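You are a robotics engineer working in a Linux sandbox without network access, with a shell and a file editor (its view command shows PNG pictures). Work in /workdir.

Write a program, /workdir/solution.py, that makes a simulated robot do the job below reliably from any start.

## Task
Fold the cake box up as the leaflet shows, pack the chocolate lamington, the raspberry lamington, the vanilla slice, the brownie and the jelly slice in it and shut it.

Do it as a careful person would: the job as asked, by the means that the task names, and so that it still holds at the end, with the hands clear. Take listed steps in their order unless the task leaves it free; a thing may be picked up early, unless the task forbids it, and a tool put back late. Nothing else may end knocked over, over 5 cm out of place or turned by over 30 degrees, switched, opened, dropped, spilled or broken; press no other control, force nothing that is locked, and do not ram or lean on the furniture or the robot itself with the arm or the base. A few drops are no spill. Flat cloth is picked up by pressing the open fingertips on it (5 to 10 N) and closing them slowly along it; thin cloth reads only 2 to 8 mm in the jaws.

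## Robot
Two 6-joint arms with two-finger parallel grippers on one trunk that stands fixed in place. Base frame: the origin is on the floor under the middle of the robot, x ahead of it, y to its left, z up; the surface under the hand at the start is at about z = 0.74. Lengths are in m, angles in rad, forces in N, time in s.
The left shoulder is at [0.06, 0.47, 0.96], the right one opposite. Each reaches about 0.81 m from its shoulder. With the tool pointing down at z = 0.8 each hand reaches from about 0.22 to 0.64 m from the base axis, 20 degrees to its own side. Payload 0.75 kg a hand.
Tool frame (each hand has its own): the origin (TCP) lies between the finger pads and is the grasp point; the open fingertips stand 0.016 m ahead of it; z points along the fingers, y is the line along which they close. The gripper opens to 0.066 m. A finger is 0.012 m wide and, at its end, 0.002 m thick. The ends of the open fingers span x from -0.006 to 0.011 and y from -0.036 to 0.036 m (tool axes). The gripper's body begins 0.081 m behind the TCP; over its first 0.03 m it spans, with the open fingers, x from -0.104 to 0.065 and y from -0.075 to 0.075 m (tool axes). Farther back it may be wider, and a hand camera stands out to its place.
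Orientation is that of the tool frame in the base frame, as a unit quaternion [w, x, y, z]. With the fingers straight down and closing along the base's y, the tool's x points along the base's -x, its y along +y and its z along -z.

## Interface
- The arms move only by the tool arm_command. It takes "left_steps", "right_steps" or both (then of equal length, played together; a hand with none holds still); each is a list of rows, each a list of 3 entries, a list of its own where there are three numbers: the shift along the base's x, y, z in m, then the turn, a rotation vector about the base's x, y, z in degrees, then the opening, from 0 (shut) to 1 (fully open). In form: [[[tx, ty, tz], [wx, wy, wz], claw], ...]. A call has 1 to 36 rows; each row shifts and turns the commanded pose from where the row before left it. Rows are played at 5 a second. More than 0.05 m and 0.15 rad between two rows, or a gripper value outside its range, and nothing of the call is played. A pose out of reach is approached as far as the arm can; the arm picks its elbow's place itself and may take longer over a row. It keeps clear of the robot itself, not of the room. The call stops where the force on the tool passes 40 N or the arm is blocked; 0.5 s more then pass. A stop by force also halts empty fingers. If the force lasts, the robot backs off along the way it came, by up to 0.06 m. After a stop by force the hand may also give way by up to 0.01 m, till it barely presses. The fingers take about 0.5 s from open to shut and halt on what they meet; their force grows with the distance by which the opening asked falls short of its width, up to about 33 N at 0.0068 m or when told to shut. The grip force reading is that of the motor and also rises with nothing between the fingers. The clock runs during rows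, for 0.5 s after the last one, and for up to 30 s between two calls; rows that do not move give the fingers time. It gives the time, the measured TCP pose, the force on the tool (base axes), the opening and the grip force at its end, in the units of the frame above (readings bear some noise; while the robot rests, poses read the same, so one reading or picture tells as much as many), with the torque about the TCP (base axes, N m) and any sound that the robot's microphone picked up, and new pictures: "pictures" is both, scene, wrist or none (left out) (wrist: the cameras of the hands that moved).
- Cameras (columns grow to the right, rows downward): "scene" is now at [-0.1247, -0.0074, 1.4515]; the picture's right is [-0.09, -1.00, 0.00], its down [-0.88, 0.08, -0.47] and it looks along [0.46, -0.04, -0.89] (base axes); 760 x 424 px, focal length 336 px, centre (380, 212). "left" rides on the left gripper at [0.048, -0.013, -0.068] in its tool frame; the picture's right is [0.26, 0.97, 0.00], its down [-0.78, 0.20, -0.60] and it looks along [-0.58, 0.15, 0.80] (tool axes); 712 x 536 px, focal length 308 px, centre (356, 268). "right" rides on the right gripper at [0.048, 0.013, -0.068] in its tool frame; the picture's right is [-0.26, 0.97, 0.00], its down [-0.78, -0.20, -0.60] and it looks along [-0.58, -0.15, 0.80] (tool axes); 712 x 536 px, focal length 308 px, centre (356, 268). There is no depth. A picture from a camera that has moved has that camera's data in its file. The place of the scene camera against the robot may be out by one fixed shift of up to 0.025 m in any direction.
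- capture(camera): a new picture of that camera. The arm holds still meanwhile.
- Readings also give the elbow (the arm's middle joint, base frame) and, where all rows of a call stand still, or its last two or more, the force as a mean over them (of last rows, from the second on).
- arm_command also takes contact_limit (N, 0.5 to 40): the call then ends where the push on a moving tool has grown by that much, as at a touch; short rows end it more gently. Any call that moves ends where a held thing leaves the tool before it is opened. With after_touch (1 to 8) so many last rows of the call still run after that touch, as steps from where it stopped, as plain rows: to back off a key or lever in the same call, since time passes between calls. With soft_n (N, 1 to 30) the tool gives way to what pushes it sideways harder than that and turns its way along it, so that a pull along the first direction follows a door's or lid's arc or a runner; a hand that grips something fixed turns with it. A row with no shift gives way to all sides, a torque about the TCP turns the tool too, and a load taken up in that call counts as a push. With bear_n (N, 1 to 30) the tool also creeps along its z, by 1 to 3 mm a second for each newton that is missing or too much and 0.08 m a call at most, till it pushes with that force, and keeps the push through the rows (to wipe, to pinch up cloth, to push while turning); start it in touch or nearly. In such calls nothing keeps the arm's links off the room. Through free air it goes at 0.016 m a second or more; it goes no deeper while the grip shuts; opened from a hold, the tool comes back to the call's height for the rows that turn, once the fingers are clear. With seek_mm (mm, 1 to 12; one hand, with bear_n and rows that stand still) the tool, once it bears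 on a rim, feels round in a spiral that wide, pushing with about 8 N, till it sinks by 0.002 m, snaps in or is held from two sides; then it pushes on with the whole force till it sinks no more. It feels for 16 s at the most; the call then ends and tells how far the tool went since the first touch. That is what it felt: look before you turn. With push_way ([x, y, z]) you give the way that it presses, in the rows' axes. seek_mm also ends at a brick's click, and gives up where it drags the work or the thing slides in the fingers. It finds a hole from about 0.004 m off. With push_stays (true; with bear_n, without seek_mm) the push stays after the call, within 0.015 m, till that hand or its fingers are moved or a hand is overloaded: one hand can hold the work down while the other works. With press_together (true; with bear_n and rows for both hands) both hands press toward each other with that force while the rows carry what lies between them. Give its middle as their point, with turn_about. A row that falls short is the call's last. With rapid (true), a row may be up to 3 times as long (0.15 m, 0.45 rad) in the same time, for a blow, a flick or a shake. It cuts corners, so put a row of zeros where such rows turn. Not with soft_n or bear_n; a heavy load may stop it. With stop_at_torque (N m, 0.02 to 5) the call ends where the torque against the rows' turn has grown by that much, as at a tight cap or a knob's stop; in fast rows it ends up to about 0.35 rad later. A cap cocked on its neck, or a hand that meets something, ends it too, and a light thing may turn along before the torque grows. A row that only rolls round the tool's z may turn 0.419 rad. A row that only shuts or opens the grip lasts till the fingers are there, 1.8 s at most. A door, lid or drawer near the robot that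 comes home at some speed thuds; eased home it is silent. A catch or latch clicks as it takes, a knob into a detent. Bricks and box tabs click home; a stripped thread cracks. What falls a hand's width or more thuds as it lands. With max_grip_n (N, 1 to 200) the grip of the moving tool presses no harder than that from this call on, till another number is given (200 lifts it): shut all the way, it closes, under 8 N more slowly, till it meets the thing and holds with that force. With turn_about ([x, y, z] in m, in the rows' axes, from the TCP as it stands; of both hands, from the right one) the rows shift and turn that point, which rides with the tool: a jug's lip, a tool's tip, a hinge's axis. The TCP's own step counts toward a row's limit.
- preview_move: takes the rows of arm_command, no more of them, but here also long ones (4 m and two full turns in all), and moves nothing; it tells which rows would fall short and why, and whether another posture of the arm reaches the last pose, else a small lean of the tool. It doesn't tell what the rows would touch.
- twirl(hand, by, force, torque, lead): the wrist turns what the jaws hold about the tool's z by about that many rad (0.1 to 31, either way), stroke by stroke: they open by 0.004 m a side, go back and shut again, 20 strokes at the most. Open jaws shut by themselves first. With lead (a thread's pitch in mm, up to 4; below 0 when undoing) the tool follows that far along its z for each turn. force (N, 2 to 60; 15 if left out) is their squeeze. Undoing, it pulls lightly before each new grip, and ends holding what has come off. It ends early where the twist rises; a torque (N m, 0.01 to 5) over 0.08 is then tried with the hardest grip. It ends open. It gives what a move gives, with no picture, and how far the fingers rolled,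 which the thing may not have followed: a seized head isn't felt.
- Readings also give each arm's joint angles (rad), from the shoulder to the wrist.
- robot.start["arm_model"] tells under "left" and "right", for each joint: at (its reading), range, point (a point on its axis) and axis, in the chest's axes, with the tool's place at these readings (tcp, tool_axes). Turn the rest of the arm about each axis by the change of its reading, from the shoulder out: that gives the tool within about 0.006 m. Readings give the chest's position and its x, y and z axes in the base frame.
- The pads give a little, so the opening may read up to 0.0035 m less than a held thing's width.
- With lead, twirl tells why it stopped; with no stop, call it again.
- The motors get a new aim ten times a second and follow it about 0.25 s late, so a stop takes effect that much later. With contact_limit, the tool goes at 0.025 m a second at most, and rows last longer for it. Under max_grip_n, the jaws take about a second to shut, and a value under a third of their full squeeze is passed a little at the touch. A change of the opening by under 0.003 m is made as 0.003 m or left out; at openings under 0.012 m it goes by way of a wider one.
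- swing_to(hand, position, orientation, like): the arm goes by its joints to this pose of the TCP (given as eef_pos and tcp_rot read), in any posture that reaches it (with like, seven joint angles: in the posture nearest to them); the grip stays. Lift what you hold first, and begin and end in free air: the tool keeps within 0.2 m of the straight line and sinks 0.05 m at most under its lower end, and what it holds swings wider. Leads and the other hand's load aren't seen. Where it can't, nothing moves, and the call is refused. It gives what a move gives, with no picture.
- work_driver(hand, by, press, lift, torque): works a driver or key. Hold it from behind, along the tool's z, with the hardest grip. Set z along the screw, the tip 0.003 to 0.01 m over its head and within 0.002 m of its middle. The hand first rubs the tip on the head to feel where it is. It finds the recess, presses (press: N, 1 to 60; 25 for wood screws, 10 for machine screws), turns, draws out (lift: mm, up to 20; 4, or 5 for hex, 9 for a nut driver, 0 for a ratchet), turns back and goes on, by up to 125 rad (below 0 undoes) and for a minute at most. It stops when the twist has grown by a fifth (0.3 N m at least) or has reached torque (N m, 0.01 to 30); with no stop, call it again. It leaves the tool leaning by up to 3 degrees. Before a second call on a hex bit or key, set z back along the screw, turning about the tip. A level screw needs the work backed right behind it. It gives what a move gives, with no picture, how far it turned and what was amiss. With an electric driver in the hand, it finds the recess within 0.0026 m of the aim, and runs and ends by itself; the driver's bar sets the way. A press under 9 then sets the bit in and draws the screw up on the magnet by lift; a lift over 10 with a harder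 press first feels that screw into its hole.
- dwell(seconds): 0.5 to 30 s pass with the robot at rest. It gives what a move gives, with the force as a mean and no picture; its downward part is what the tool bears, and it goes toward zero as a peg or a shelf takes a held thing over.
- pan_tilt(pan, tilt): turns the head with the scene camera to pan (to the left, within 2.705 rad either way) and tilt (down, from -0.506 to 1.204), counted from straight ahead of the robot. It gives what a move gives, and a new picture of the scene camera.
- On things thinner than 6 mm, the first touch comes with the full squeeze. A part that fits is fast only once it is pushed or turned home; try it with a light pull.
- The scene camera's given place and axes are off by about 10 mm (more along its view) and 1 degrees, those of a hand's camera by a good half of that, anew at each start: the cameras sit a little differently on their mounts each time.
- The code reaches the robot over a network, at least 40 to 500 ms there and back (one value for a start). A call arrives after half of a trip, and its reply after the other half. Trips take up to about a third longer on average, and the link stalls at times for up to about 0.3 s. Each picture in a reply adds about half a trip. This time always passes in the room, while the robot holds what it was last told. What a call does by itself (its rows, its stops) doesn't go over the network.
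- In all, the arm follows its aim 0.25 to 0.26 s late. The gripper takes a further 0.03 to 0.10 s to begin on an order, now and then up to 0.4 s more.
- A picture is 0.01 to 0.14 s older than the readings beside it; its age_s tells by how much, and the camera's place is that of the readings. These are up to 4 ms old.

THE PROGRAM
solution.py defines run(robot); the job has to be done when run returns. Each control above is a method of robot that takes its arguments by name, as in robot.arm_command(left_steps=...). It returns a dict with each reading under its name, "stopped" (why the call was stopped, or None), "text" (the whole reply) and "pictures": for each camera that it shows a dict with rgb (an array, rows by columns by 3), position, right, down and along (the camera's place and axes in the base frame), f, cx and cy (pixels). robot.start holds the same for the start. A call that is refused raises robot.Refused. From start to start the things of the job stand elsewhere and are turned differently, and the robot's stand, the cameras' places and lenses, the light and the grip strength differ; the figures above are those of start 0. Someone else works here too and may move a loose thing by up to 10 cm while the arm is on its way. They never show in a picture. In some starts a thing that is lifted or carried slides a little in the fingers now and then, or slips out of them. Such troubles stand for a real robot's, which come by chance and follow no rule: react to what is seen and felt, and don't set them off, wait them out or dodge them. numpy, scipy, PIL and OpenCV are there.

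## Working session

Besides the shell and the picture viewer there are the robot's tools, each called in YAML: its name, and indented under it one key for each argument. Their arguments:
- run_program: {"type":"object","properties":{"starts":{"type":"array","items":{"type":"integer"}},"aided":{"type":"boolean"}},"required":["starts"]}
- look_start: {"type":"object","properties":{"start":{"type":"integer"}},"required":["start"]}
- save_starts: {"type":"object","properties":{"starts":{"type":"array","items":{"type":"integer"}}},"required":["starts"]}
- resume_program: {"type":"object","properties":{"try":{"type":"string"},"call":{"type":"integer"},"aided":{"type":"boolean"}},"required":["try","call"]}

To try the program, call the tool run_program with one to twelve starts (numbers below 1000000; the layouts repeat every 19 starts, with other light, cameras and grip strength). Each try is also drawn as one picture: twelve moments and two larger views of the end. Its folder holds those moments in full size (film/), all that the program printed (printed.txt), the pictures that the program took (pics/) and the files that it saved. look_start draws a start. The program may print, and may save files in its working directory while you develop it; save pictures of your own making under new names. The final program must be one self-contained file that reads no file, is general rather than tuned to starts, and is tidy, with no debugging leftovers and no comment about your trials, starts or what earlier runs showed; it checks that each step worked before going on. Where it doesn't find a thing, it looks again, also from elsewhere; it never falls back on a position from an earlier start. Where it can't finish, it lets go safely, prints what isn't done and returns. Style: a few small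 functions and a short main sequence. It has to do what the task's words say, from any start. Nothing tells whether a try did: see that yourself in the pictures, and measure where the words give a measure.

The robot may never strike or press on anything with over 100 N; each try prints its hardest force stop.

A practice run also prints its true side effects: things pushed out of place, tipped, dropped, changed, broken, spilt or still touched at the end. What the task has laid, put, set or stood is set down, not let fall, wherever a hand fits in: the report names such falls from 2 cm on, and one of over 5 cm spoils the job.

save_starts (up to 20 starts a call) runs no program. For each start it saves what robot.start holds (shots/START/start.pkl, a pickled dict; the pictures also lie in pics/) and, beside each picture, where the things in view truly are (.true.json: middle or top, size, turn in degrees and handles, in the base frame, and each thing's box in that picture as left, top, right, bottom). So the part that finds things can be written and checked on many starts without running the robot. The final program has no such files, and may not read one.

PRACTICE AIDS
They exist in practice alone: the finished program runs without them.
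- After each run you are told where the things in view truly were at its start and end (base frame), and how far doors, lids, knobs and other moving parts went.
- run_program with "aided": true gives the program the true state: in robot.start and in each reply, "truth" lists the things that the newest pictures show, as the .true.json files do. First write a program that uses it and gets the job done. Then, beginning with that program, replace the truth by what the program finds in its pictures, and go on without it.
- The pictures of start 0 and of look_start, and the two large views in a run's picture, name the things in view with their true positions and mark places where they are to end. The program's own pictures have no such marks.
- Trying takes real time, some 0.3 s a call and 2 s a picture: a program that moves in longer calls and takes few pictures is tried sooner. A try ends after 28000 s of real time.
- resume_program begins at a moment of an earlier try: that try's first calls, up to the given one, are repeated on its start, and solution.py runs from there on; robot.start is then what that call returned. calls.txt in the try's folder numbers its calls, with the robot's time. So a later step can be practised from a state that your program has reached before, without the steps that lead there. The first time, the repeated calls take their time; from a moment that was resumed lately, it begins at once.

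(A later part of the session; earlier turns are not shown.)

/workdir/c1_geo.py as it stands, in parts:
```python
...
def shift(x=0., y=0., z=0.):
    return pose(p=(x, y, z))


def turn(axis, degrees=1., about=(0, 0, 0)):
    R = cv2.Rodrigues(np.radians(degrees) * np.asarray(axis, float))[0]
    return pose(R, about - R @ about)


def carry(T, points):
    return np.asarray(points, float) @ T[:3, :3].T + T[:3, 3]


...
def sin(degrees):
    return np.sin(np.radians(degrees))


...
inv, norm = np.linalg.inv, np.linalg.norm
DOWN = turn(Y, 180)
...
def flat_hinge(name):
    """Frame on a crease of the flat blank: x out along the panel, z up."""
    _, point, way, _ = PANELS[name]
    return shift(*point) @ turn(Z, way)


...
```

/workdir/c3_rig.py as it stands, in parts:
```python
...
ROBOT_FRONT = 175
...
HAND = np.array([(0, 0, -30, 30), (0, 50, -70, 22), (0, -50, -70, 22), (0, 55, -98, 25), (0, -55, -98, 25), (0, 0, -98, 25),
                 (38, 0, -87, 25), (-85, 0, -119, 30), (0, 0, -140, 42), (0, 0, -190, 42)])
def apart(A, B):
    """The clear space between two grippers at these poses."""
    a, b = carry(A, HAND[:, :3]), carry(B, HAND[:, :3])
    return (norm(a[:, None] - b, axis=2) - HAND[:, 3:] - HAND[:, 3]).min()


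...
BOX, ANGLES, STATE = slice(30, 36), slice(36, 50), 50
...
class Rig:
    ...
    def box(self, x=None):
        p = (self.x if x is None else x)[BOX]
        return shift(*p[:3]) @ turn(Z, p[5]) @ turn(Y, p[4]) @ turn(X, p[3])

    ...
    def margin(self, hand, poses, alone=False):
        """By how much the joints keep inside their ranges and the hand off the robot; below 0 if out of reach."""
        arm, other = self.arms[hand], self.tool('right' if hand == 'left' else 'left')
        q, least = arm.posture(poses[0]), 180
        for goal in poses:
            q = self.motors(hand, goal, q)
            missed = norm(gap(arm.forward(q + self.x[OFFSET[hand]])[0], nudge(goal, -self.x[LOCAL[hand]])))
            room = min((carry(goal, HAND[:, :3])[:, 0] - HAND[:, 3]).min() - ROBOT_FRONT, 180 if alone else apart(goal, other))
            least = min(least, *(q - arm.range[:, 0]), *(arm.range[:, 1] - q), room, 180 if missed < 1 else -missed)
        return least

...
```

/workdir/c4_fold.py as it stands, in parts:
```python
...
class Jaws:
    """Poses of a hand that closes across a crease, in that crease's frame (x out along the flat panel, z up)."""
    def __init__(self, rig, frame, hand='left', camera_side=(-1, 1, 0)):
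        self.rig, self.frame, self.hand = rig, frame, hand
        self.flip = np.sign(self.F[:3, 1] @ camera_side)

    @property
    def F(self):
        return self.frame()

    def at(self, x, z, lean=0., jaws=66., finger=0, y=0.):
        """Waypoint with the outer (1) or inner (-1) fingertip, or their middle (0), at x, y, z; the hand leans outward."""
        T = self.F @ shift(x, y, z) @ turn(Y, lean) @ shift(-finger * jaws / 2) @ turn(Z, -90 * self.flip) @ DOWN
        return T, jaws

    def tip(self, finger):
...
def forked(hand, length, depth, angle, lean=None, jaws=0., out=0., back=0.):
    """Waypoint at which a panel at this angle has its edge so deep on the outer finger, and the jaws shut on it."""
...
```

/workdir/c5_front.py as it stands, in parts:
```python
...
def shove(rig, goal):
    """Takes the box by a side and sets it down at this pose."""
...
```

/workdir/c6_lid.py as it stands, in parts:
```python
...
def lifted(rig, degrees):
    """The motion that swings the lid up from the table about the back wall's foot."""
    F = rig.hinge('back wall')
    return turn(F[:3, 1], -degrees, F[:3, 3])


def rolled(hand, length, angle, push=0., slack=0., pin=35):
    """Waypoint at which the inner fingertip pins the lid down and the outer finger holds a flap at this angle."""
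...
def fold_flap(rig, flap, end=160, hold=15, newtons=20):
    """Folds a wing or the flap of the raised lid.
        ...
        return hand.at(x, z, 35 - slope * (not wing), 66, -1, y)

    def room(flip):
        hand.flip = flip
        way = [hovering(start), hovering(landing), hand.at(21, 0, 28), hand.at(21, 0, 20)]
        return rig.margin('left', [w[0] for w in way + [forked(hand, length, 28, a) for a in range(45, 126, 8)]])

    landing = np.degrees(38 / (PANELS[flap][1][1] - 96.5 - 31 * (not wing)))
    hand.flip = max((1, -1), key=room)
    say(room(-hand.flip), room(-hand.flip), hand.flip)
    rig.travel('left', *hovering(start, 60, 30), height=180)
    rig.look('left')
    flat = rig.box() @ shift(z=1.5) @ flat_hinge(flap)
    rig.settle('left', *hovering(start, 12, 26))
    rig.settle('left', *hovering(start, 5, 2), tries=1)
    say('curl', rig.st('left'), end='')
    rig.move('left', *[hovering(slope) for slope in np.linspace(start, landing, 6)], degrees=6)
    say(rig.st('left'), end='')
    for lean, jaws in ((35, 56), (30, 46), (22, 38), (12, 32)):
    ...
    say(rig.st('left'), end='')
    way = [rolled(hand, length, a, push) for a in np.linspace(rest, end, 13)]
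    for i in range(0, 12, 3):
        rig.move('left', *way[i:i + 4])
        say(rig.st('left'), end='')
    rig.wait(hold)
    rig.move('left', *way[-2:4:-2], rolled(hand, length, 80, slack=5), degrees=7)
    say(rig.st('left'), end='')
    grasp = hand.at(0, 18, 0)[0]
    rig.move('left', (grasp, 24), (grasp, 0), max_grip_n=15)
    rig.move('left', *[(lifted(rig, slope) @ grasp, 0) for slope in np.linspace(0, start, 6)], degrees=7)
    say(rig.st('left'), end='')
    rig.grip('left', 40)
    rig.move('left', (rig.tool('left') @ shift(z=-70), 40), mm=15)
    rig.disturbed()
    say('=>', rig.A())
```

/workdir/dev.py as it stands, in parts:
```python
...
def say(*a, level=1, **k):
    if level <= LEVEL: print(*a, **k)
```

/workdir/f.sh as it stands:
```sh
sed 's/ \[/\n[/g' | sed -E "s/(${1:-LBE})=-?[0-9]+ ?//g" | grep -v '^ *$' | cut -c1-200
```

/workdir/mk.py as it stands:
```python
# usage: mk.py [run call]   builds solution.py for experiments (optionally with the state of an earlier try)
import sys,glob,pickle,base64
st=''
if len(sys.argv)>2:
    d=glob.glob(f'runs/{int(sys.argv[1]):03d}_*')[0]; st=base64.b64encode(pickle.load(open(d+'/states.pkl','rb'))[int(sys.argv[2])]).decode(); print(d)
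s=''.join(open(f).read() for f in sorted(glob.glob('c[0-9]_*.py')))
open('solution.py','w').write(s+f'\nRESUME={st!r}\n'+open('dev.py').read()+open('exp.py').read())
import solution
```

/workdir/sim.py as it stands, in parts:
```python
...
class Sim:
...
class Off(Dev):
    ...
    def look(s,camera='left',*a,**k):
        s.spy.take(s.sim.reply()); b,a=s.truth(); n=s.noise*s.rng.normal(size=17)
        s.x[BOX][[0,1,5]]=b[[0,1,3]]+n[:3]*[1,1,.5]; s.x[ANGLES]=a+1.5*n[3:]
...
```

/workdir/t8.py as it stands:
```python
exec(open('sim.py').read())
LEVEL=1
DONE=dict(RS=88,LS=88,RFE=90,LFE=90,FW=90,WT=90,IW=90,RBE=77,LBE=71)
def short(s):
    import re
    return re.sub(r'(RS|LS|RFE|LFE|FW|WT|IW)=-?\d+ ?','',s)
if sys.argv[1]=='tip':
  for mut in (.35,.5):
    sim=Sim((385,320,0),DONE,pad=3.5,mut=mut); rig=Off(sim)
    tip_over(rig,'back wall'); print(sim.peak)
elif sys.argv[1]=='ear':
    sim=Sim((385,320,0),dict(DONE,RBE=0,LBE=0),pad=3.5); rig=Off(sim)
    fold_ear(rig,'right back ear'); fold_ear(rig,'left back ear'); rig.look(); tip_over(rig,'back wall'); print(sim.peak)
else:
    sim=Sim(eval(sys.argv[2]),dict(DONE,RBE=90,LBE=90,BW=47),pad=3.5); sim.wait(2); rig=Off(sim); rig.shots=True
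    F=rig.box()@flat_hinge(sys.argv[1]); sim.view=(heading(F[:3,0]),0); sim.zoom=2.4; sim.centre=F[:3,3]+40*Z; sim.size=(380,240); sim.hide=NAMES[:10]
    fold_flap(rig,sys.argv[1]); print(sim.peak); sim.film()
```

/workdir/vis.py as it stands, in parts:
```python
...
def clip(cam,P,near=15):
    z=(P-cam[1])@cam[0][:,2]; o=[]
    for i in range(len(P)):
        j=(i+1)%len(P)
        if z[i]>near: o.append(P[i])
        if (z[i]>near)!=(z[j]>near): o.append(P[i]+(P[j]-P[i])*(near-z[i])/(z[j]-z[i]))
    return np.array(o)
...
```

```bash
cd /workdir && cat sim.py
```

```text
# my own rough model (from measurements) of the arms and the blank, for trying out manoeuvres offline
import glob, pickle, copy, sys, mujoco
exec(''.join(open(f).read() for f in sorted(glob.glob('/workdir/c[0-9]_*.py'))))
RESUME=''
exec(open('/workdir/dev.py').read())
START=pickle.load(open('/workdir/shots/10/start.pkl','rb'))
def fmt(v): return ' '.join(f'{x:.6g}' for x in np.ravel(v))
def quat(R): return np.roll(Rotation.from_matrix(R).as_quat(),1)
def boxpts(lo,hi): return np.array([[x,y,z] for x in (lo[0],hi[0]) for y in (lo[1],hi[1]) for z in (lo[2],hi[2])],float)
def finger(s,L=75): return np.array([[x,s*y,-.5] for x in (-4.8,4.9) for y in (.4,2.4)]+[[x,s*y,-L] for x in (-4.8-.352*L,4.9+.213*L) for y in (.095*L,2.4+.4*L)])
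BODY={'rail':boxpts((-22,-77,-120),(18,77,-92)),'cam':boxpts((32,-26,-105),(60,26,-82)),'d405':boxpts((-110,-22,-140),(-55,22,-98)),'palm':boxpts((-40,-35,-200),(36,35,-112))}
def build(k=1.,pad=4.8,wt=1.15,mass=.06,muf=.8,mut=.5,muc=.4,cakes=()):
    meshes={}; 
    def mesh(n,P): meshes[n]=np.array(P,float)/1000; return n
    def panel(n):
        O=np.array(PANELS[n][3],float); par,pt,way,_=PANELS[n]
        if n=='inner wall': O=np.array(rectangle(-87,87,-205.7,-156.5))
        if n=='base': O=np.array(rectangle(-91.5,91.5,-96.5,96.5))
        P=np.r_[np.c_[O,np.full(len(O),1.5)],np.c_[O,np.full(len(O),-1.5)]]
        area=abs(np.cross(np.c_[O,0*O[:,0]],np.roll(np.c_[O,0*O[:,0]],-1,0))[:,2].sum())/2
        g=f'<geom name="{n}" type="mesh" mesh="{mesh("m"+n,P)}" mass="{mass*area/140000}" friction="{muc}" contype="1" conaffinity="15"/>'
        if len(O)==4 and n!='lid flap': g=f'<geom name="{n}" type="box" pos="{fmt(P.mean(0)/1000)}" size="{fmt(np.ptp(P,axis=0)/2000)}" mass="{mass*area/140000}" friction="{muc}" contype="1" conaffinity="15"/>'
        if par is None: j='<freejoint name="box"/>'
        else:
            H=flat_hinge(n); L=dict(ear=50,wing=175,flap=156).get(n.split()[-1],183)
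            kk=k*.22/15*57.3*L/183*(wt if n=='wall top' else 1)
            j=f'<joint name="{n}" pos="{fmt(H[:3,3]/1000)}" axis="{fmt(-H[:3,1])}" stiffness="{kk}" damping="{kk*.01}" armature="2e-5" frictionloss="{kk*.035}" solimpfriction=".995 .999 .001"/>'
        return f'<body name="{n}">{j}{g}'+''.join(panel(c) for c in NAMES if PANELS[c][0]==n)+'</body>'
    arms='';act='';eq=''
    kp=[43,265,227,10.4,37.1,10.4];da=[5.76,20,18.5,1.41,4.8,.6];fl=[.15,2.6,1.3,.05,.1,.03];ar=[.1,.395,.383,.02,.05,.01]
    for h in ('left','right'):
        a=Arm(START,h); s=''
        for i in range(6):
            s+=f'<body name="{h}{i}" gravcomp="1"><inertial pos="{fmt(a.points[i]/1000)}" mass=".3" diaginertia="1e-3 1e-3 1e-3"/><joint name="{h}{i}" pos="{fmt(a.points[i]/1000)}" axis="{fmt(a.axes[i])}" ref="{np.radians(a.at[i])}" range="{fmt(np.radians(a.range[i]))}" damping="{da[i]}" frictionloss="{fl[i]}" armature="{ar[i]}" solimpfriction=".99 .999 .001"/>'
            if i in(1,2): s+=f'<geom name="{h} link{i}" type="capsule" size=".03" fromto="{fmt(a.points[i]/1000)} {fmt(a.points[[0,2,4][i]]/1000)}" contype="{2 if h=="left" else 8}" conaffinity="{8 if h=="left" else 0}"/>'
            act+=f'<position name="{h}{i}" joint="{h}{i}" kp="{kp[i]}"/>'
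        s+=f'<body name="{h}" gravcomp="1" pos="{fmt(a.home[:3,3]/1000)}" quat="{fmt(quat(a.home[:3,:3]))}">'
        for n,P in BODY.items(): s+=f'<geom name="{h} {n}" type="mesh" mesh="{mesh(n,P)}" mass=".05" contype="{2 if h=="left" else 8}" conaffinity="{8 if h=="left" else 0}" friction=".5"/>'
        for sg in(1,-1):
            s+=f'<body gravcomp="1"><joint name="{h}f{sg}" type="slide" axis="0 {sg} 0" range="-.001 .033" armature=".24" damping="60"/><geom name="{h} f{sg:+d}" type="mesh" mesh="{mesh(f"f{sg}",finger(sg))}" mass=".03" friction="{muf} .003" condim="4" contype="{2 if h=="left" else 8}" conaffinity="{8 if h=="left" else 0}"/><geom name="{h} f{sg:+d}p" type="box" size="{pad/1000} .0012 .002" pos="0 {sg*.0012} -.002" mass=".001" friction="{muf}" contype="{2 if h=="left" else 8}" conaffinity="0"/></body>'
            act+=f'<position name="{h}f{sg}" joint="{h}f{sg}" kp="9700" forcerange="-33 33"/>'
        eq+=f'<joint joint1="{h}f1" joint2="{h}f-1" solref=".004 1" solimp=".99 .999 .001"/>'
        arms+=s+'</body>'*7
    ck=''.join(f'<body pos="{c[0]/1000} {c[1]/1000} .018"><freejoint/><geom name="cake{i}" type="mesh" mesh="{mesh("cake",boxpts((-22,-22,-14),(22,22,14)))}" mass=".03" contype="1" conaffinity="15"/></body>' for i,c in enumerate(cakes))
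    b=panel('base')
    xml=f'''<mujoco><compiler angle="radian"/><option timestep=".002" integrator="implicitfast" cone="elliptic" impratio="20" noslip_iterations="3"/><default><geom solref=".005 1" solimp=".97 .995 .0005"/></default>
    <asset>{''.join(f'<mesh name="{n}" vertex="{fmt(P)}"/>' for n,P in meshes.items())}</asset><worldbody><geom name="table" type="plane" size="2 2 .1" friction="{mut}" contype="4" conaffinity="11"/>{b}{arms}{ck}</worldbody><equality>{eq}</equality><actuator>{act}</actuator></mujoco>'''
    return mujoco.MjModel.from_xml_string(xml)

class Sim:
    Refused=ValueError
    def __init__(s,box=(400,330,0),sets={},**k):
        s.m=m=build(**k); s.d=d=mujoco.MjData(m); s.arm={h:Arm(START,h) for h in OFFSET}
        s.cq=np.array([m.joint(c).qposadr[0] for c in CREASES]); s.q={h:np.array([m.joint(f'{h}{i}').qposadr[0] for i in range(6)]) for h in OFFSET}
        s.u={h:m.actuator(h+'0').id for h in OFFSET}; s.set=np.array([sets.get(SHORT[c],0.) for c in CREASES],float)
        d.qpos[:7]=[box[0]/1000,box[1]/1000,.0015,*quat(turn(Z,box[2])[:3,:3])]; d.qpos[s.cq]=np.radians(s.set); s.cj=np.array([m.joint(c).id for c in CREASES]); s.k0=m.jnt_stiffness[s.cj].copy()
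        s.reach=15+np.maximum(0,s.set)*.75; s.set=s.set-.11*s.reach*(s.set>5)
        s.cmd={};s.open={};s.qc={};s.frames=[];s.locked=False;s.peak={}
        for h,p in(('left',(350,350,280)),('right',(350,-150,250))):
            T=shift(*p)@DOWN; q=s.arm[h].posture(T); s.qc[h]=q; d.qpos[s.q[h]]=d.ctrl[s.u[h]:s.u[h]+6]=np.radians(q); s.cmd[h]=T@inv(TIPS); s.open[h]=66.
            d.ctrl[s.u[h]+6:s.u[h]+8]=d.qpos[s.q[h][-1]+1:s.q[h][-1]+3]=.033
        s.wait(.3); s.start={**START,**s.reply()}
    def wait(s,t):
        for _ in range(int(round(t/.02))):
            a=np.degrees(s.d.qpos[s.cq]); e=a-s.set
            s.set=np.maximum(s.set,np.where(a>15,.52*(a-15),-99)); s.reach=np.maximum(s.reach,a-s.set); s.set=np.minimum(s.set,a+s.reach); s.set+=.02*np.where(abs(e)>12,e,0)/160
            s.m.jnt_stiffness[s.cj]=s.k0*15/s.reach
            s.m.qpos_spring[s.cq]=np.radians(s.set)
            if not s.locked and abs(a[6:9]-90).max()<12 and abs(a[6:9].sum()-270)<6: s.locked=True; print('  CLICK')
            if s.locked: s.m.qpos_spring[s.cq[6:9]]=np.pi/2; s.m.jnt_stiffness[[s.m.joint(c).id for c in CREASES[6:9]]]=5
            mujoco.mj_step(s.m,s.d,10)
    def tool(s,h): return pose(s.d.body(h).xmat.reshape(3,3),1000*s.d.body(h).xpos)
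    def wrench(s,h):
        T,J=s.arm[h].forward(np.degrees(s.d.qpos[s.q[h]])); J=np.r_[np.degrees(J[:3])/1000,J[3:]]
        w=-np.linalg.solve(J@J.T+1e-5*np.eye(6),J@s.d.actuator_force[s.u[h]:s.u[h]+6]); return w[:3],w[3:]+np.cross(T[:3,:3]@TIPS[:3,3]/1000,w[:3])
    def reply(s,stopped=None,text=''):
        r=dict(stopped=stopped,text=text+(stopped or ''),time_s=s.d.time)
        for h in OFFSET:
            T=s.tool(h)@inv(TIPS); q=np.zeros(7); q[Arm.JOINTS]=s.d.qpos[s.q[h]]; f,t=s.wrench(h)
            r.update({h+'_eef_pos':T[:3,3]/1000+TABLE_Z*Z,h+'_tcp_rot':quat(T[:3,:3]),h+'_force':f,h+'_wrist_torque':t,h+'_joint angles':q,
                      h+'_width':max(0,s.d.qpos[s.q[h][-1]+1:s.q[h][-1]+3].sum()),h+'_grasp_force':abs(s.d.actuator_force[s.u[h]+6])})
        B=s.d.body('base'); R=B.xmat.reshape(3,3)
        r['truth']=[dict(name='cake box',centre=B.xpos+[0,0,.74],yaw=heading(R[:,0]))]+[dict(name='cake box '+c,now=a) for c,a in zip(CREASES,np.degrees(s.d.qpos[s.cq]))]
        return r
    def dwell(s,seconds): s.calls+=1; s.wait(seconds); return s.reply()
    def arm_command(s,left_steps=None,right_steps=None,max_grip_n=None,**k):
        st={h:r for h,r in(('left',left_steps),('right',right_steps)) if r}; stopped=None; text=''; s.calls+=1
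        for h in st:
            if max_grip_n: g=min(33,max_grip_n); s.m.actuator_forcerange[s.u[h]+6:s.u[h]+8]=-g,33
        for i in range(len(next(iter(st.values())))):
            q0={h:s.qc[h] for h in st}; o0=dict(s.open)
            for h,r in st.items():
                s.cmd[h]=nudge(s.cmd[h],np.r_[1000*np.array(r[i][0]),r[i][1]]); s.open[h]=66*r[i][2]; a=s.arm[h]
                s.qc[h]=np.clip(a.inverse(s.cmd[h]@TIPS,s.qc[h]),*a.range.T); e=gap(a.forward(s.qc[h])[0],s.cmd[h]@TIPS)
                if norm(e[:3])>4 or norm(e[3:])>4: text=f'{h} hand out of reach {e}'
            for j in range(1,6):
                for h in st:
                    s.d.ctrl[s.u[h]:s.u[h]+6]=np.radians(q0[h]+(s.qc[h]-q0[h])*j/5); o=o0[h]+(s.open[h]-o0[h])*j/5
                    s.d.ctrl[s.u[h]+6:s.u[h]+8]=(o if o>.1 else -7)/2000
                s.wait(.04)
            s.note()
            if s.every and (i%s.every==s.every-1): s.shot()
            if any(max([f for n,f in s.contacts(True) if h in n],default=0)>45 and norm(s.wrench(h)[0])>40 for h in st): stopped='force stop'; break
        if stopped or text:
            for h in st: s.qc[h]=np.degrees(s.d.qpos[s.q[h]]); s.d.ctrl[s.u[h]:s.u[h]+6]=s.d.qpos[s.q[h]]; s.cmd[h]=s.tool(h)@inv(TIPS)
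        s.wait(.9); return s.reply(stopped,text)
    every=0; calls=0
    def contacts(s,raw=False):
        out={}; f=np.zeros(6)
        for i,c in enumerate(s.d.contact):
            n=sorted((SHORT.get(s.m.geom(g).name,s.m.geom(g).name.replace('1p','1')) for g in c.geom),key=lambda n:not n.startswith(('left','right')))
            mujoco.mj_contactForce(s.m,s.d,i,f); out['/'.join(n)]=out.get('/'.join(n),0)+f[0]
        out=[(n,f) for n,f in out.items() if f>.7 and not('table' in n and not n.startswith(('left','right')))]
        return out if raw else ' '.join(f'{n.replace("left ","L").replace("right ","R")}:{f:.0f}' for n,f in out)
    def note(s):
        for n,f in s.contacts(True):
            if n.startswith(('left','right')) and ' f' not in n.split('/')[0]: s.peak[n]=max(s.peak.get(n,(0,0)),(round(f),s.calls))
    hide=(); view=(90,0); centre=None; zoom=1.5; size=(300,240)
    def shot(s,label='',view=None):
        az,el=view or s.view; R=(turn(Z,az)@turn(X,90-el))[:3,:3]; W,H=s.size; im=np.full((H,W,3),255,np.uint8); faces=[]
        c=np.array(s.centre if s.centre is not None else 1000*s.d.body('base').xpos+40*Z)
        px=lambda P:np.round(16*(((P-c)@R)[:,:2]*[s.zoom,-s.zoom]+[W/2,H/2])).astype(np.int32)
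        for g in range(s.m.ngeom):
            n=s.m.geom(g).name; i=s.m.geom_dataid[g]
            if i<0 and n not in PANELS or n in s.hide: continue
            V=boxpts(-s.m.geom_size[g],s.m.geom_size[g]) if i<0 else s.m.mesh_vert[s.m.mesh_vertadr[i]:][:s.m.mesh_vertnum[i]]; V=1000*(V@s.d.geom_xmat[g].reshape(3,3).T+s.d.geom_xpos[g])
            col=(60,130,200) if n in PANELS else (200,80,60) if n.startswith('left') else (60,160,60) if n.startswith('right') else (150,100,250)
            if n in PANELS and 'ear' in n: col=(40,40,230)
            faces.append((((V-c)@R)[:,2].mean(),cv2.convexHull(px(V)),col))
        for _,P,col in sorted(faces,key=lambda f:f[0]):
            o=im.copy(); cv2.fillConvexPoly(o,P,col,cv2.LINE_AA,4); im=cv2.addWeighted(o,.25,im,.75,0); cv2.polylines(im,[P],True,col,1,cv2.LINE_AA,4)
        if el==0: y=int(H/2+c[2]*s.zoom); cv2.line(im,(0,y),(W,y),(0,0,0))
        cv2.putText(im,f'{len(s.frames)} {label}',(2,12),0,.4,(0,0,0)); cv2.rectangle(im,(0,0),(W,H),(0,0,0)); s.frames.append(im)
    def film(s,cols=4):
        F=s.frames+[s.frames[0]*0]*(-len(s.frames)%cols); cv2.imwrite('/workdir/a.png',np.vstack([np.hstack(F[i:i+cols]) for i in range(0,len(F),cols)]))

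class Off(Dev):
    noise=0.; rng=np.random.default_rng(0); shots=False
    def __init__(s,sim): s.sim=sim; super().__init__(sim); s.look('left')
    def snap(s): pass
    def look(s,camera='left',*a,**k):
        s.spy.take(s.sim.reply()); b,a=s.truth(); n=s.noise*s.rng.normal(size=17)
        s.x[BOX][[0,1,5]]=b[[0,1,3]]+n[:3]*[1,1,.5]; s.x[ANGLES]=a+1.5*n[3:]
    def st(s,*a,**k):
        if s.shots: s.sim.shot(str(s.spy.n))
        return super().st(*a,**k)[:-1]+' | '+s.sim.contacts()+')'
```

```bash
cd /workdir && python3 - <<'E'
s=open('c3_rig.py').read()
s=s.replace("""            room = min((carry(goal, HAND[:, :3])[:, 0] - HAND[:, 3]).min() - ROBOT_FRONT, 180 if alone else apart(goal, other))
            least = min(least, *(q - arm.range[:, 0]), *(arm.range[:, 1] - q), room, 180 if missed < 1 else -missed)
""","""            x, _, z = carry(goal, HAND[:, :3]).T - HAND[:, 3]
            room = min((x - ROBOT_FRONT + np.clip(z - 190, 0, 30)).min(), 180 if alone else apart(goal, other))
            least = min(least, *(q - arm.range[:, 0]), *(arm.range[:, 1] - q), q[4] - 15, room, 180 if missed < 1 else -missed)
""")
open('c3_rig.py','w').write(s)
E
cat > t9.py <<'E'
exec(open('sim.py').read())
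DONE=dict(RS=88,LS=88,RFE=90,LFE=90,FW=90,WT=90,IW=90,RBE=90,LBE=90,BW=47)
sim=Sim((380,300,0),DONE); rig=Off(sim)
import time;t=time.time()
for flap in ('right lid wing','left lid wing','lid flap'):
  print(flap)
  wing='wing' in flap
  for y in (200,340):
   for yaw in (-35,-25,-12,0,12,25):
    row=[]
    for x in (340,370,400,430,460):
        rig.x[BOX][[0,1,5]]=x,y,yaw
        flat = rig.box() @ shift(z=1.5) @ flat_hinge(flap); hand=Jaws(rig,lambda:flat); length=42
        def hovering(slope, up=0., out=0.):
            tip = carry(lifted(rig, slope) @ flat, (length - 75 + out + .35 * slope * wing, 0, 1.5 + up))
            x, y, z = carry(inv(flat), tip)
            return hand.at(x, z, 35 - slope * (not wing), 66, -1, y)
        r=[]
        for hand.flip in (1,-1):
            r.append(rig.margin('left',[w[0] for w in [hovering(26,60,30),hovering(26),hovering(13),hand.at(21,0,28),hand.at(21,0,20)]+[forked(hand,42,28,a) for a in range(45,127,16)]+[rolled(hand,42,a) for a in (70,100,130,160)]],alone=True))
        row.append('%4.0f%4.0f'%tuple(r))
    print(y,'%3d'%yaw,' |'.join(row))
print(time.time()-t)
E
python3 t9.py
```

```text
  CLICK
right lid wing
200 -35  -93 -92 | -22 -23 | -78 -76 | -69 -68 | -60 -45
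200 -25 -223-110 | -96 -96 | -25 -23 | -30 -31 | -73 -72
200 -12  -34 -34 | -31 -31 | -27 -51 | -96 -96 |-171 -72
200   0  -42 -42 | -37 -37 | -33 -33 | -29 -29 |-101-102
200  12  -33 -50 |-156-112 |-152 -83 | -37 -77 | -34 -69
200  25 -133-279 |-132-272 |-130-265 |-126-258 |-121-250
340 -35  -31 -88 | -82 -12 | -19 -72 | -65 -63 | -56 -54
340 -25  -41   5 | -32 -13 | -22 -16 | -77 -25 | -68 -67
340 -12 -230 -21 | -51 -19 | -41  -9 | -91 -17 | -24 -25
340   0 -251-131 |-245-128 |-236-121 |-223-111 | -97 -96
340  12 -112-155 | -85 -41 | -83 -38 | -34 -34 |-109-109
340  25  -55 -55 | -50 -50 | -46 -46 | -41 -42 | -38 -38
left lid wing
200 -35    2 -62 |   4 -53 |   6 -44 |   7 -35 |  -7 -25
200 -25   -3 -80 |  -3 -73 |  -2 -65 |   0 -56 |   1 -45
200 -12  -90 -50 | -45 -45 | -11 -41 |  -9 -85 |  -9 -80
200   0 -104 -81 |-135 -84 |-104 -88 |-100 -92 | -99 -97
200  12 -134-123 |-118 -93 |-107 -63 | -99 -33 | -92  -6
200  25 -164-164 |-134-134 |-104-104 | -95 -74 | -88 -44
340 -35   14 -48 |  16 -43 |  14 -37 |   8 -30 |  -3 -24
340 -25    9 -58 |   9 -53 |  11 -46 |  12 -40 |   8 -32
340 -12  -32 -75 |  -2 -70 |   2 -65 |   3 -59 |   4 -52
340   0  -81 -94 | -51 -89 | -21 -84 |  -4 -80 |  -4 -76
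340  12 -123-123 | -93 -93 | -89 -83 | -90 -49 | -45 -45
340  25 -164-164 |-134-134 |-104-104 |-100 -74 | -99 -44
lid flap
200 -35   12 -37 |   4 -31 | -70 -72 | -11 -19 | -50 -53
200 -25   22 -47 |  18 -41 |  12 -36 |   4 -30 | -61 -64
200 -12   18 -58 |  21 -53 |  25 -48 |  22 -43 |  17 -39
200   0   13 -68 |  16 -63 |  19 -59 |  23 -55 |  27 -50
200  12    8 -72 |  11 -67 |  14 -63 |  17 -58 |  21 -54
200  25  -64-115 | -34 -85 |  -4 -77 |   7 -71 |  10 -65
340 -35   -1 -33 | -82 -84 | -13 -18 | -65 -19 | -55 -57
340 -25   12 -42 |   5 -35 | -81 -28 | -11 -75 | -15 -16
340 -12   14 -53 |  17 -47 |  15 -41 |   9 -35 |   1 -30
340   0   13 -63 |  16 -57 |  19 -52 |  23 -47 |  19 -42
340  12    9 -73 |  12 -67 |  15 -62 |  18 -57 |  22 -53
340  25  -64-115 | -34 -85 |  -4 -73 |  13 -68 |  16 -64
11.228378057479858
```

View /workdir/start0/pics/000_scene.png

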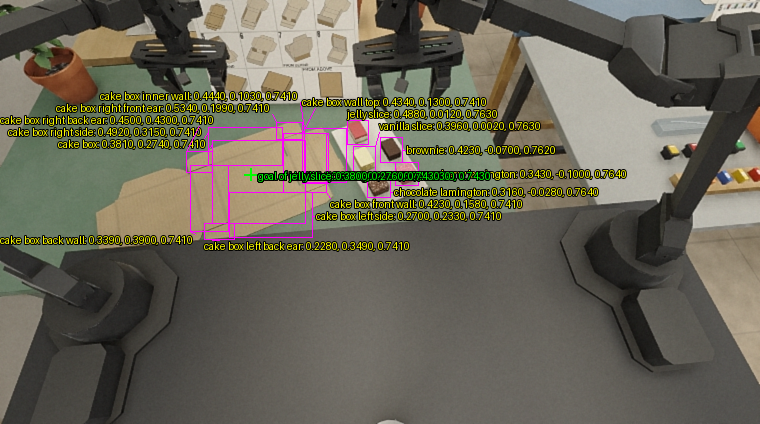

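```bash
cd /workdir && python3 - <<'E'
s=open('c4_fold.py').read()
s=s.replace("""        self.flip = np.sign(self.F[:3, 1] @ camera_side)
""","""        self.flip, self.skew = np.sign(self.F[:3, 1] @ camera_side), 0.
""")
s=s.replace("""        T = self.F @ shift(x, y, z) @ turn(Y, lean) @ shift(-finger * jaws / 2) @ turn(Z, -90 * self.flip) @ DOWN
        return T, jaws
""","""        T = self.F @ shift(x, y, z) @ turn(Y, lean) @ shift(-finger * jaws / 2, 0, 4.5 * abs(sin(self.skew)))
        return T @ turn(X, self.skew) @ turn(Z, -90 * self.flip) @ DOWN, jaws
""")
open('c4_fold.py','w').write(s)
s=open('t9.py').read()
s=s.replace("for hand.flip in (1,-1):","for hand.flip,hand.skew in ((1,20),(1,-20),(-1,20),(-1,-20)):").replace("'%4.0f%4.0f'%","'%4.0f'*4%").replace("(-35,-25,-12,0,12,25)","(-15,0,15)").replace(",'lid flap'","")
open('t9.py','w').write(s)
E
python3 t9.py
```

```text
  CLICK
right lid wing
200 -15    6 -35 -50   8 |  -2 -27 -43  -5 | -10 -93 -35 -92 | -93 -23 -94 -23 | -86 -78 -86 -31
200   0   12 -57 -54  10 |  12 -51 -48  10 |   5 -44 -41  10 |  -6 -36 -34  -2 | -97 -28 -98 -98
200  15   17 -74 -61   4 |  18 -70 -54   5 |  18 -66 -48   4 |  11 -62 -42   3 |  -1 -58 -35   3
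340 -15 -173 -26 -63   3 | -35 -20 -59 -11 | -31 -15 -51 -16 | -94 -24 -94 -25 | -24 -66 -87 -64
340   0    1 -39 -65  16 |   1 -34 -61  11 |   1 -28 -55   0 |  -2 -94 -48 -13 | -99 -17 -38 -17
340  15    7 -57 -68   4 |   7 -52 -63  15 |   8 -48 -57  15 |   8 -42 -50  14 |   4 -36 -42   7
left lid wing
200 -15   -7 -71 -57 -31 |  16 -66 -50  -1 |  17 -61 -44   6 |  18 -57 -38   4 |  14 -52 -31   3
200   0  -79 -79 -86 -79 | -49 -72 -76 -49 | -19 -65 -69 -19 |  10 -59 -63  11 |   9 -52 -56  11
200  15 -259-121-197-118 |-262 -91-159 -88 |-264 -61-159 -58 |-267 -57-159 -28 | -89 -52 -83   2
340 -15   -7-150 -40 -97 |  23 -84 -36 -99 |  19 -88 -32-102 |  14 -92 -28-104 |   8 -96 -23-107
340   0  -79 -79 -79 -88 | -49 -70 -51 -49 | -19 -69 -47 -19 |  11 -67 -43   2 |  21 -63 -38   3
340  15 -146-121-146-118 |-116 -91-116 -88 | -86 -81 -86 -58 | -56 -74 -66 -28 | -26 -67 -61   2
7.504177808761597
```

```bash
cd /workdir && python3 - <<'E'
s=open('c6_lid.py').read()
s=s.replace("""    def room(flip):
        hand.flip = flip
        way = [hovering(start), hovering(landing), hand.at(21, 0, 28), hand.at(21, 0, 20)]
        return rig.margin('left', [w[0] for w in way + [forked(hand, length, 28, a) for a in range(45, 126, 8)]])
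""","""    def room(style):
        hand.flip, hand.skew = style
        way = [hovering(start, 60, 30), hovering(start), hovering(landing), hand.at(21, 0, 20)]
        way += [forked(hand, length, 28, a) for a in range(45, 126, 16)] + [rolled(hand, length, a) for a in (70, 120, 160)]
        return rig.margin('left', [w[0] for w in way]) - abs(hand.skew) / 4
""")
s=s.replace("""    hand.flip = max((1, -1), key=room)
    say(room(-hand.flip), room(-hand.flip), hand.flip)
""","""    say(room(max([(flip, skew) for flip in (1, -1) for skew in (0, 20, -20)], key=room)), hand.flip, hand.skew)
""")
s=s.replace("""    grasp = hand.at(0, 18, 0)[0]""","""    grasp = hand.at(0, 16, 0)[0]""")
open('c6_lid.py','w').write(s)
E
sed -i 's/BW=47/BW=40/' t8.py
python3 t8.py 'right lid wing' '(385,328,4)' | sh f.sh 'RS|LS|RFE|LFE|FW|WT|IW|RBE|LBE';python3 t8.py 'left lid wing' '(420,328,-8)' | sh f.sh 'RS|LS|RFE|LFE|FW|WT|IW|RBE|LBE'
```

```text
  CLICK
7.7350294405441105 -1 -20
curl 
[6](95,229,74 w66 g0 F19,5,-4 b0,-0,-0 y0 BW=27 | )
[7](85,251,22 w66 g1 F-15,-5,7 b0,3,21 y0 BW=26 | Lf-1/table:1)
[8](88,251,18 w56 g2 F-18,-7,12 b-0,3,24 y-0 BW=26 | Lf-1/table:6)
[9](89,252,14 w46 g0 F16,4,-1 b-5,8,46 y-0 BW=29 RW=2 | Lf-1/table:4 WT/LFE:1 Lf+1/LID:1 Lf-1/RW:1)
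[10](88,254,10 w39 g4 F14,4,-1 b-7,10,51 y0 BW=29 LID=-2 RW=15 LW=2 | Lf-1/table:4 WT/LFE:1 Lf+1/LID:5 Lf-1/RW:6)
[11](89,254,5 w33 g3 F12,4,-1 b-6,9,45 y1 BW=28 LID=-2 RW=34 LW=2 | Lf-1/table:4 WT/LFE:1 Lf+1/LID:4 Lf-1/RW:4)
[12](-10,-1,11 w3 g33 F1,0,9 b-17,17,47 y-3 BW=29 RW=123 LW=2 | WT/RFE:1 WT/LFE:1 Lf+1/RW:33 Lf-1/RW:34)
[14](7,1,11 w3 g33 F-14,-5,5 b4,12,42 y1 BW=28 LID=-2 RW=67 LW=2 | WT/RFE:1 WT/LFE:1 Lf+1/RW:33 Lf-1/RW:33)5.482960280387601 11.807261771149513 22.882420190840875
[15](81,257,9 w61 g0 F10,4,-5 b4,14,44 y0 BW=28 RW=65 LW=2 | WT/RFE:1 WT/LFE:1 Lf+1/LID:1)
[16](80,258,8 w61 g2 F-3,-2,31 b6,14,45 y1 BW=28 RW=65 | WT/LFE:1 Lf+1/LID:24)
[17](72,257,11 w45 g1 F10,5,16 b6,14,45 y1 BW=28 RW=93 LW=2 | WT/RFE:1 WT/LFE:1 Lf+1/LID:24 Lf-1/RW:3)
[18](65,257,13 w35 g0 F5,4,18 b7,14,46 y1 BW=28 RW=118 LW=2 | WT/LFE:2 Lf+1/LID:25 Lf-1/RW:6)
[19](61,257,12 w26 g3 F-2,0,36 b9,15,48 y2 BW=30 RW=138 | WT/LFE:2 Lf+1/LID:24 Lf-1/RW:9)
[20](59,257,9 w17 g2 F-2,-0,15 b8,15,49 y1 BW=30 RW=159 | WT/RFE:2 Lf+1/LID:14 Lf-1/RW:9)
[22](81,258,11 w54 g1 F-9,-4,9 b9,15,48 y1 BW=30 RW=95 | WT/RFE:1 WT/LFE:1 Lf+1/LID:2)
[24](87,224,101 w3 g15 F12,1,-4 b3,2,0 y1 BW=33 RW=90 | WT/RFE:1 WT/LFE:1 Lf+1/RW:15 Lf-1/RW:15)=> BW=32 RW=90
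{}
  CLICK
16.25516885860931 1 20
curl 
[5](-95,229,74 w66 g0 F-6,-7,8 b0,-0,-0 y0 BW=28 | )
[6](-86,251,23 w66 g0 F-5,-7,10 b-0,3,21 y-0 BW=26 | )
[7](-88,253,18 w56 g1 F-7,-9,18 b0,4,25 y0 BW=26 | Lf+1/table:8)
[8](-90,255,14 w46 g1 F-5,-3,9 b4,7,43 y0 BW=26 LW=3 | Lf+1/table:13 Lf-1/LID:1 Lf+1/LW:1)
[9](-90,257,9 w39 g4 F-1,-1,-5 b5,11,50 y-0 BW=28 RW=2 LW=18 | Lf+1/table:2 WT/RFE:1 Lf-1/LID:6 Lf+1/LW:5)
[10](-91,260,5 w33 g3 F-7,-6,10 b3,12,46 y-1 BW=28 RW=2 LW=36 | Lf+1/table:2 WT/LFE:1 Lf-1/LID:5 Lf+1/LW:5)
[11](-11,-1,13 w3 g33 F12,6,7 b21,18,48 y3 BW=29 RW=2 LW=122 | WT/LFE:1 Lf+1/LW:33 Lf-1/LW:33)
[13](7,0,14 w3 g33 F-6,-7,-8 b-2,8,39 y-0 BW=27 LID=-2 RW=2 LW=67 | WT/LFE:1 Lf+1/LW:34 Lf-1/LW:34)5.428005593873081 14.491218599128793 22.73590963474902
[14](-80,258,9 w61 g0 F-9,-6,7 b-2,9,42 y-0 BW=27 RW=2 LW=65 | WT/LFE:1)
[15](-80,258,8 w61 g2 F-0,1,25 b-3,10,44 y-0 BW=27 LW=65 | WT/RFE:2 Lf-1/LID:20)
[16](-71,258,11 w45 g1 F-11,-7,26 b-4,10,45 y-1 BW=28 LW=94 | WT/RFE:2 Lf-1/LID:20 Lf+1/LW:2)
[17](-64,258,13 w35 g1 F-13,-7,27 b-6,10,46 y-1 BW=28 LW=119 | WT/RFE:2 Lf-1/LID:23 Lf+1/LW:7)
[18](-59,258,12 w26 g3 F-13,-7,28 b-6,11,46 y-1 BW=29 LW=140 | WT/RFE:2 Lf-1/LID:19 Lf+1/LW:8)
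[19](-58,258,9 w17 g2 F11,7,14 b-6,11,47 y-1 BW=29 LW=159 | WT/RFE:1 WT/LFE:1 Lf-1/LID:11 Lf+1/LW:10)
[21](-76,257,11 w54 g0 F10,7,-6 b-6,12,48 y-1 BW=30 LW=94 | WT/RFE:1)
[23](-85,224,102 w2 g15 F11,4,-5 b7,4,0 y1 BW=32 LW=89 | WT/RFE:1 Lf+1/LW:15 Lf-1/LW:15)=> BW=31 LW=89
{}
```

```bash
cd /workdir && cat > exp.py <<'E'

LEVEL = 1
def say(*a, level=1, **k):
    if level <= LEVEL: print(*a, **k)

def trial(rig):
    fold_flap(rig, 'right lid wing'); rig.look('left')
    fold_flap(rig, 'lid flap'); rig.look('left')
    shove(rig, shift(420, 320) @ turn(Z, -8))
    fold_flap(rig, 'left lid wing'); rig.look('left'); rig.look('scene')
E
python3 mk.py 47 292
```

```text
runs/047_start10
```

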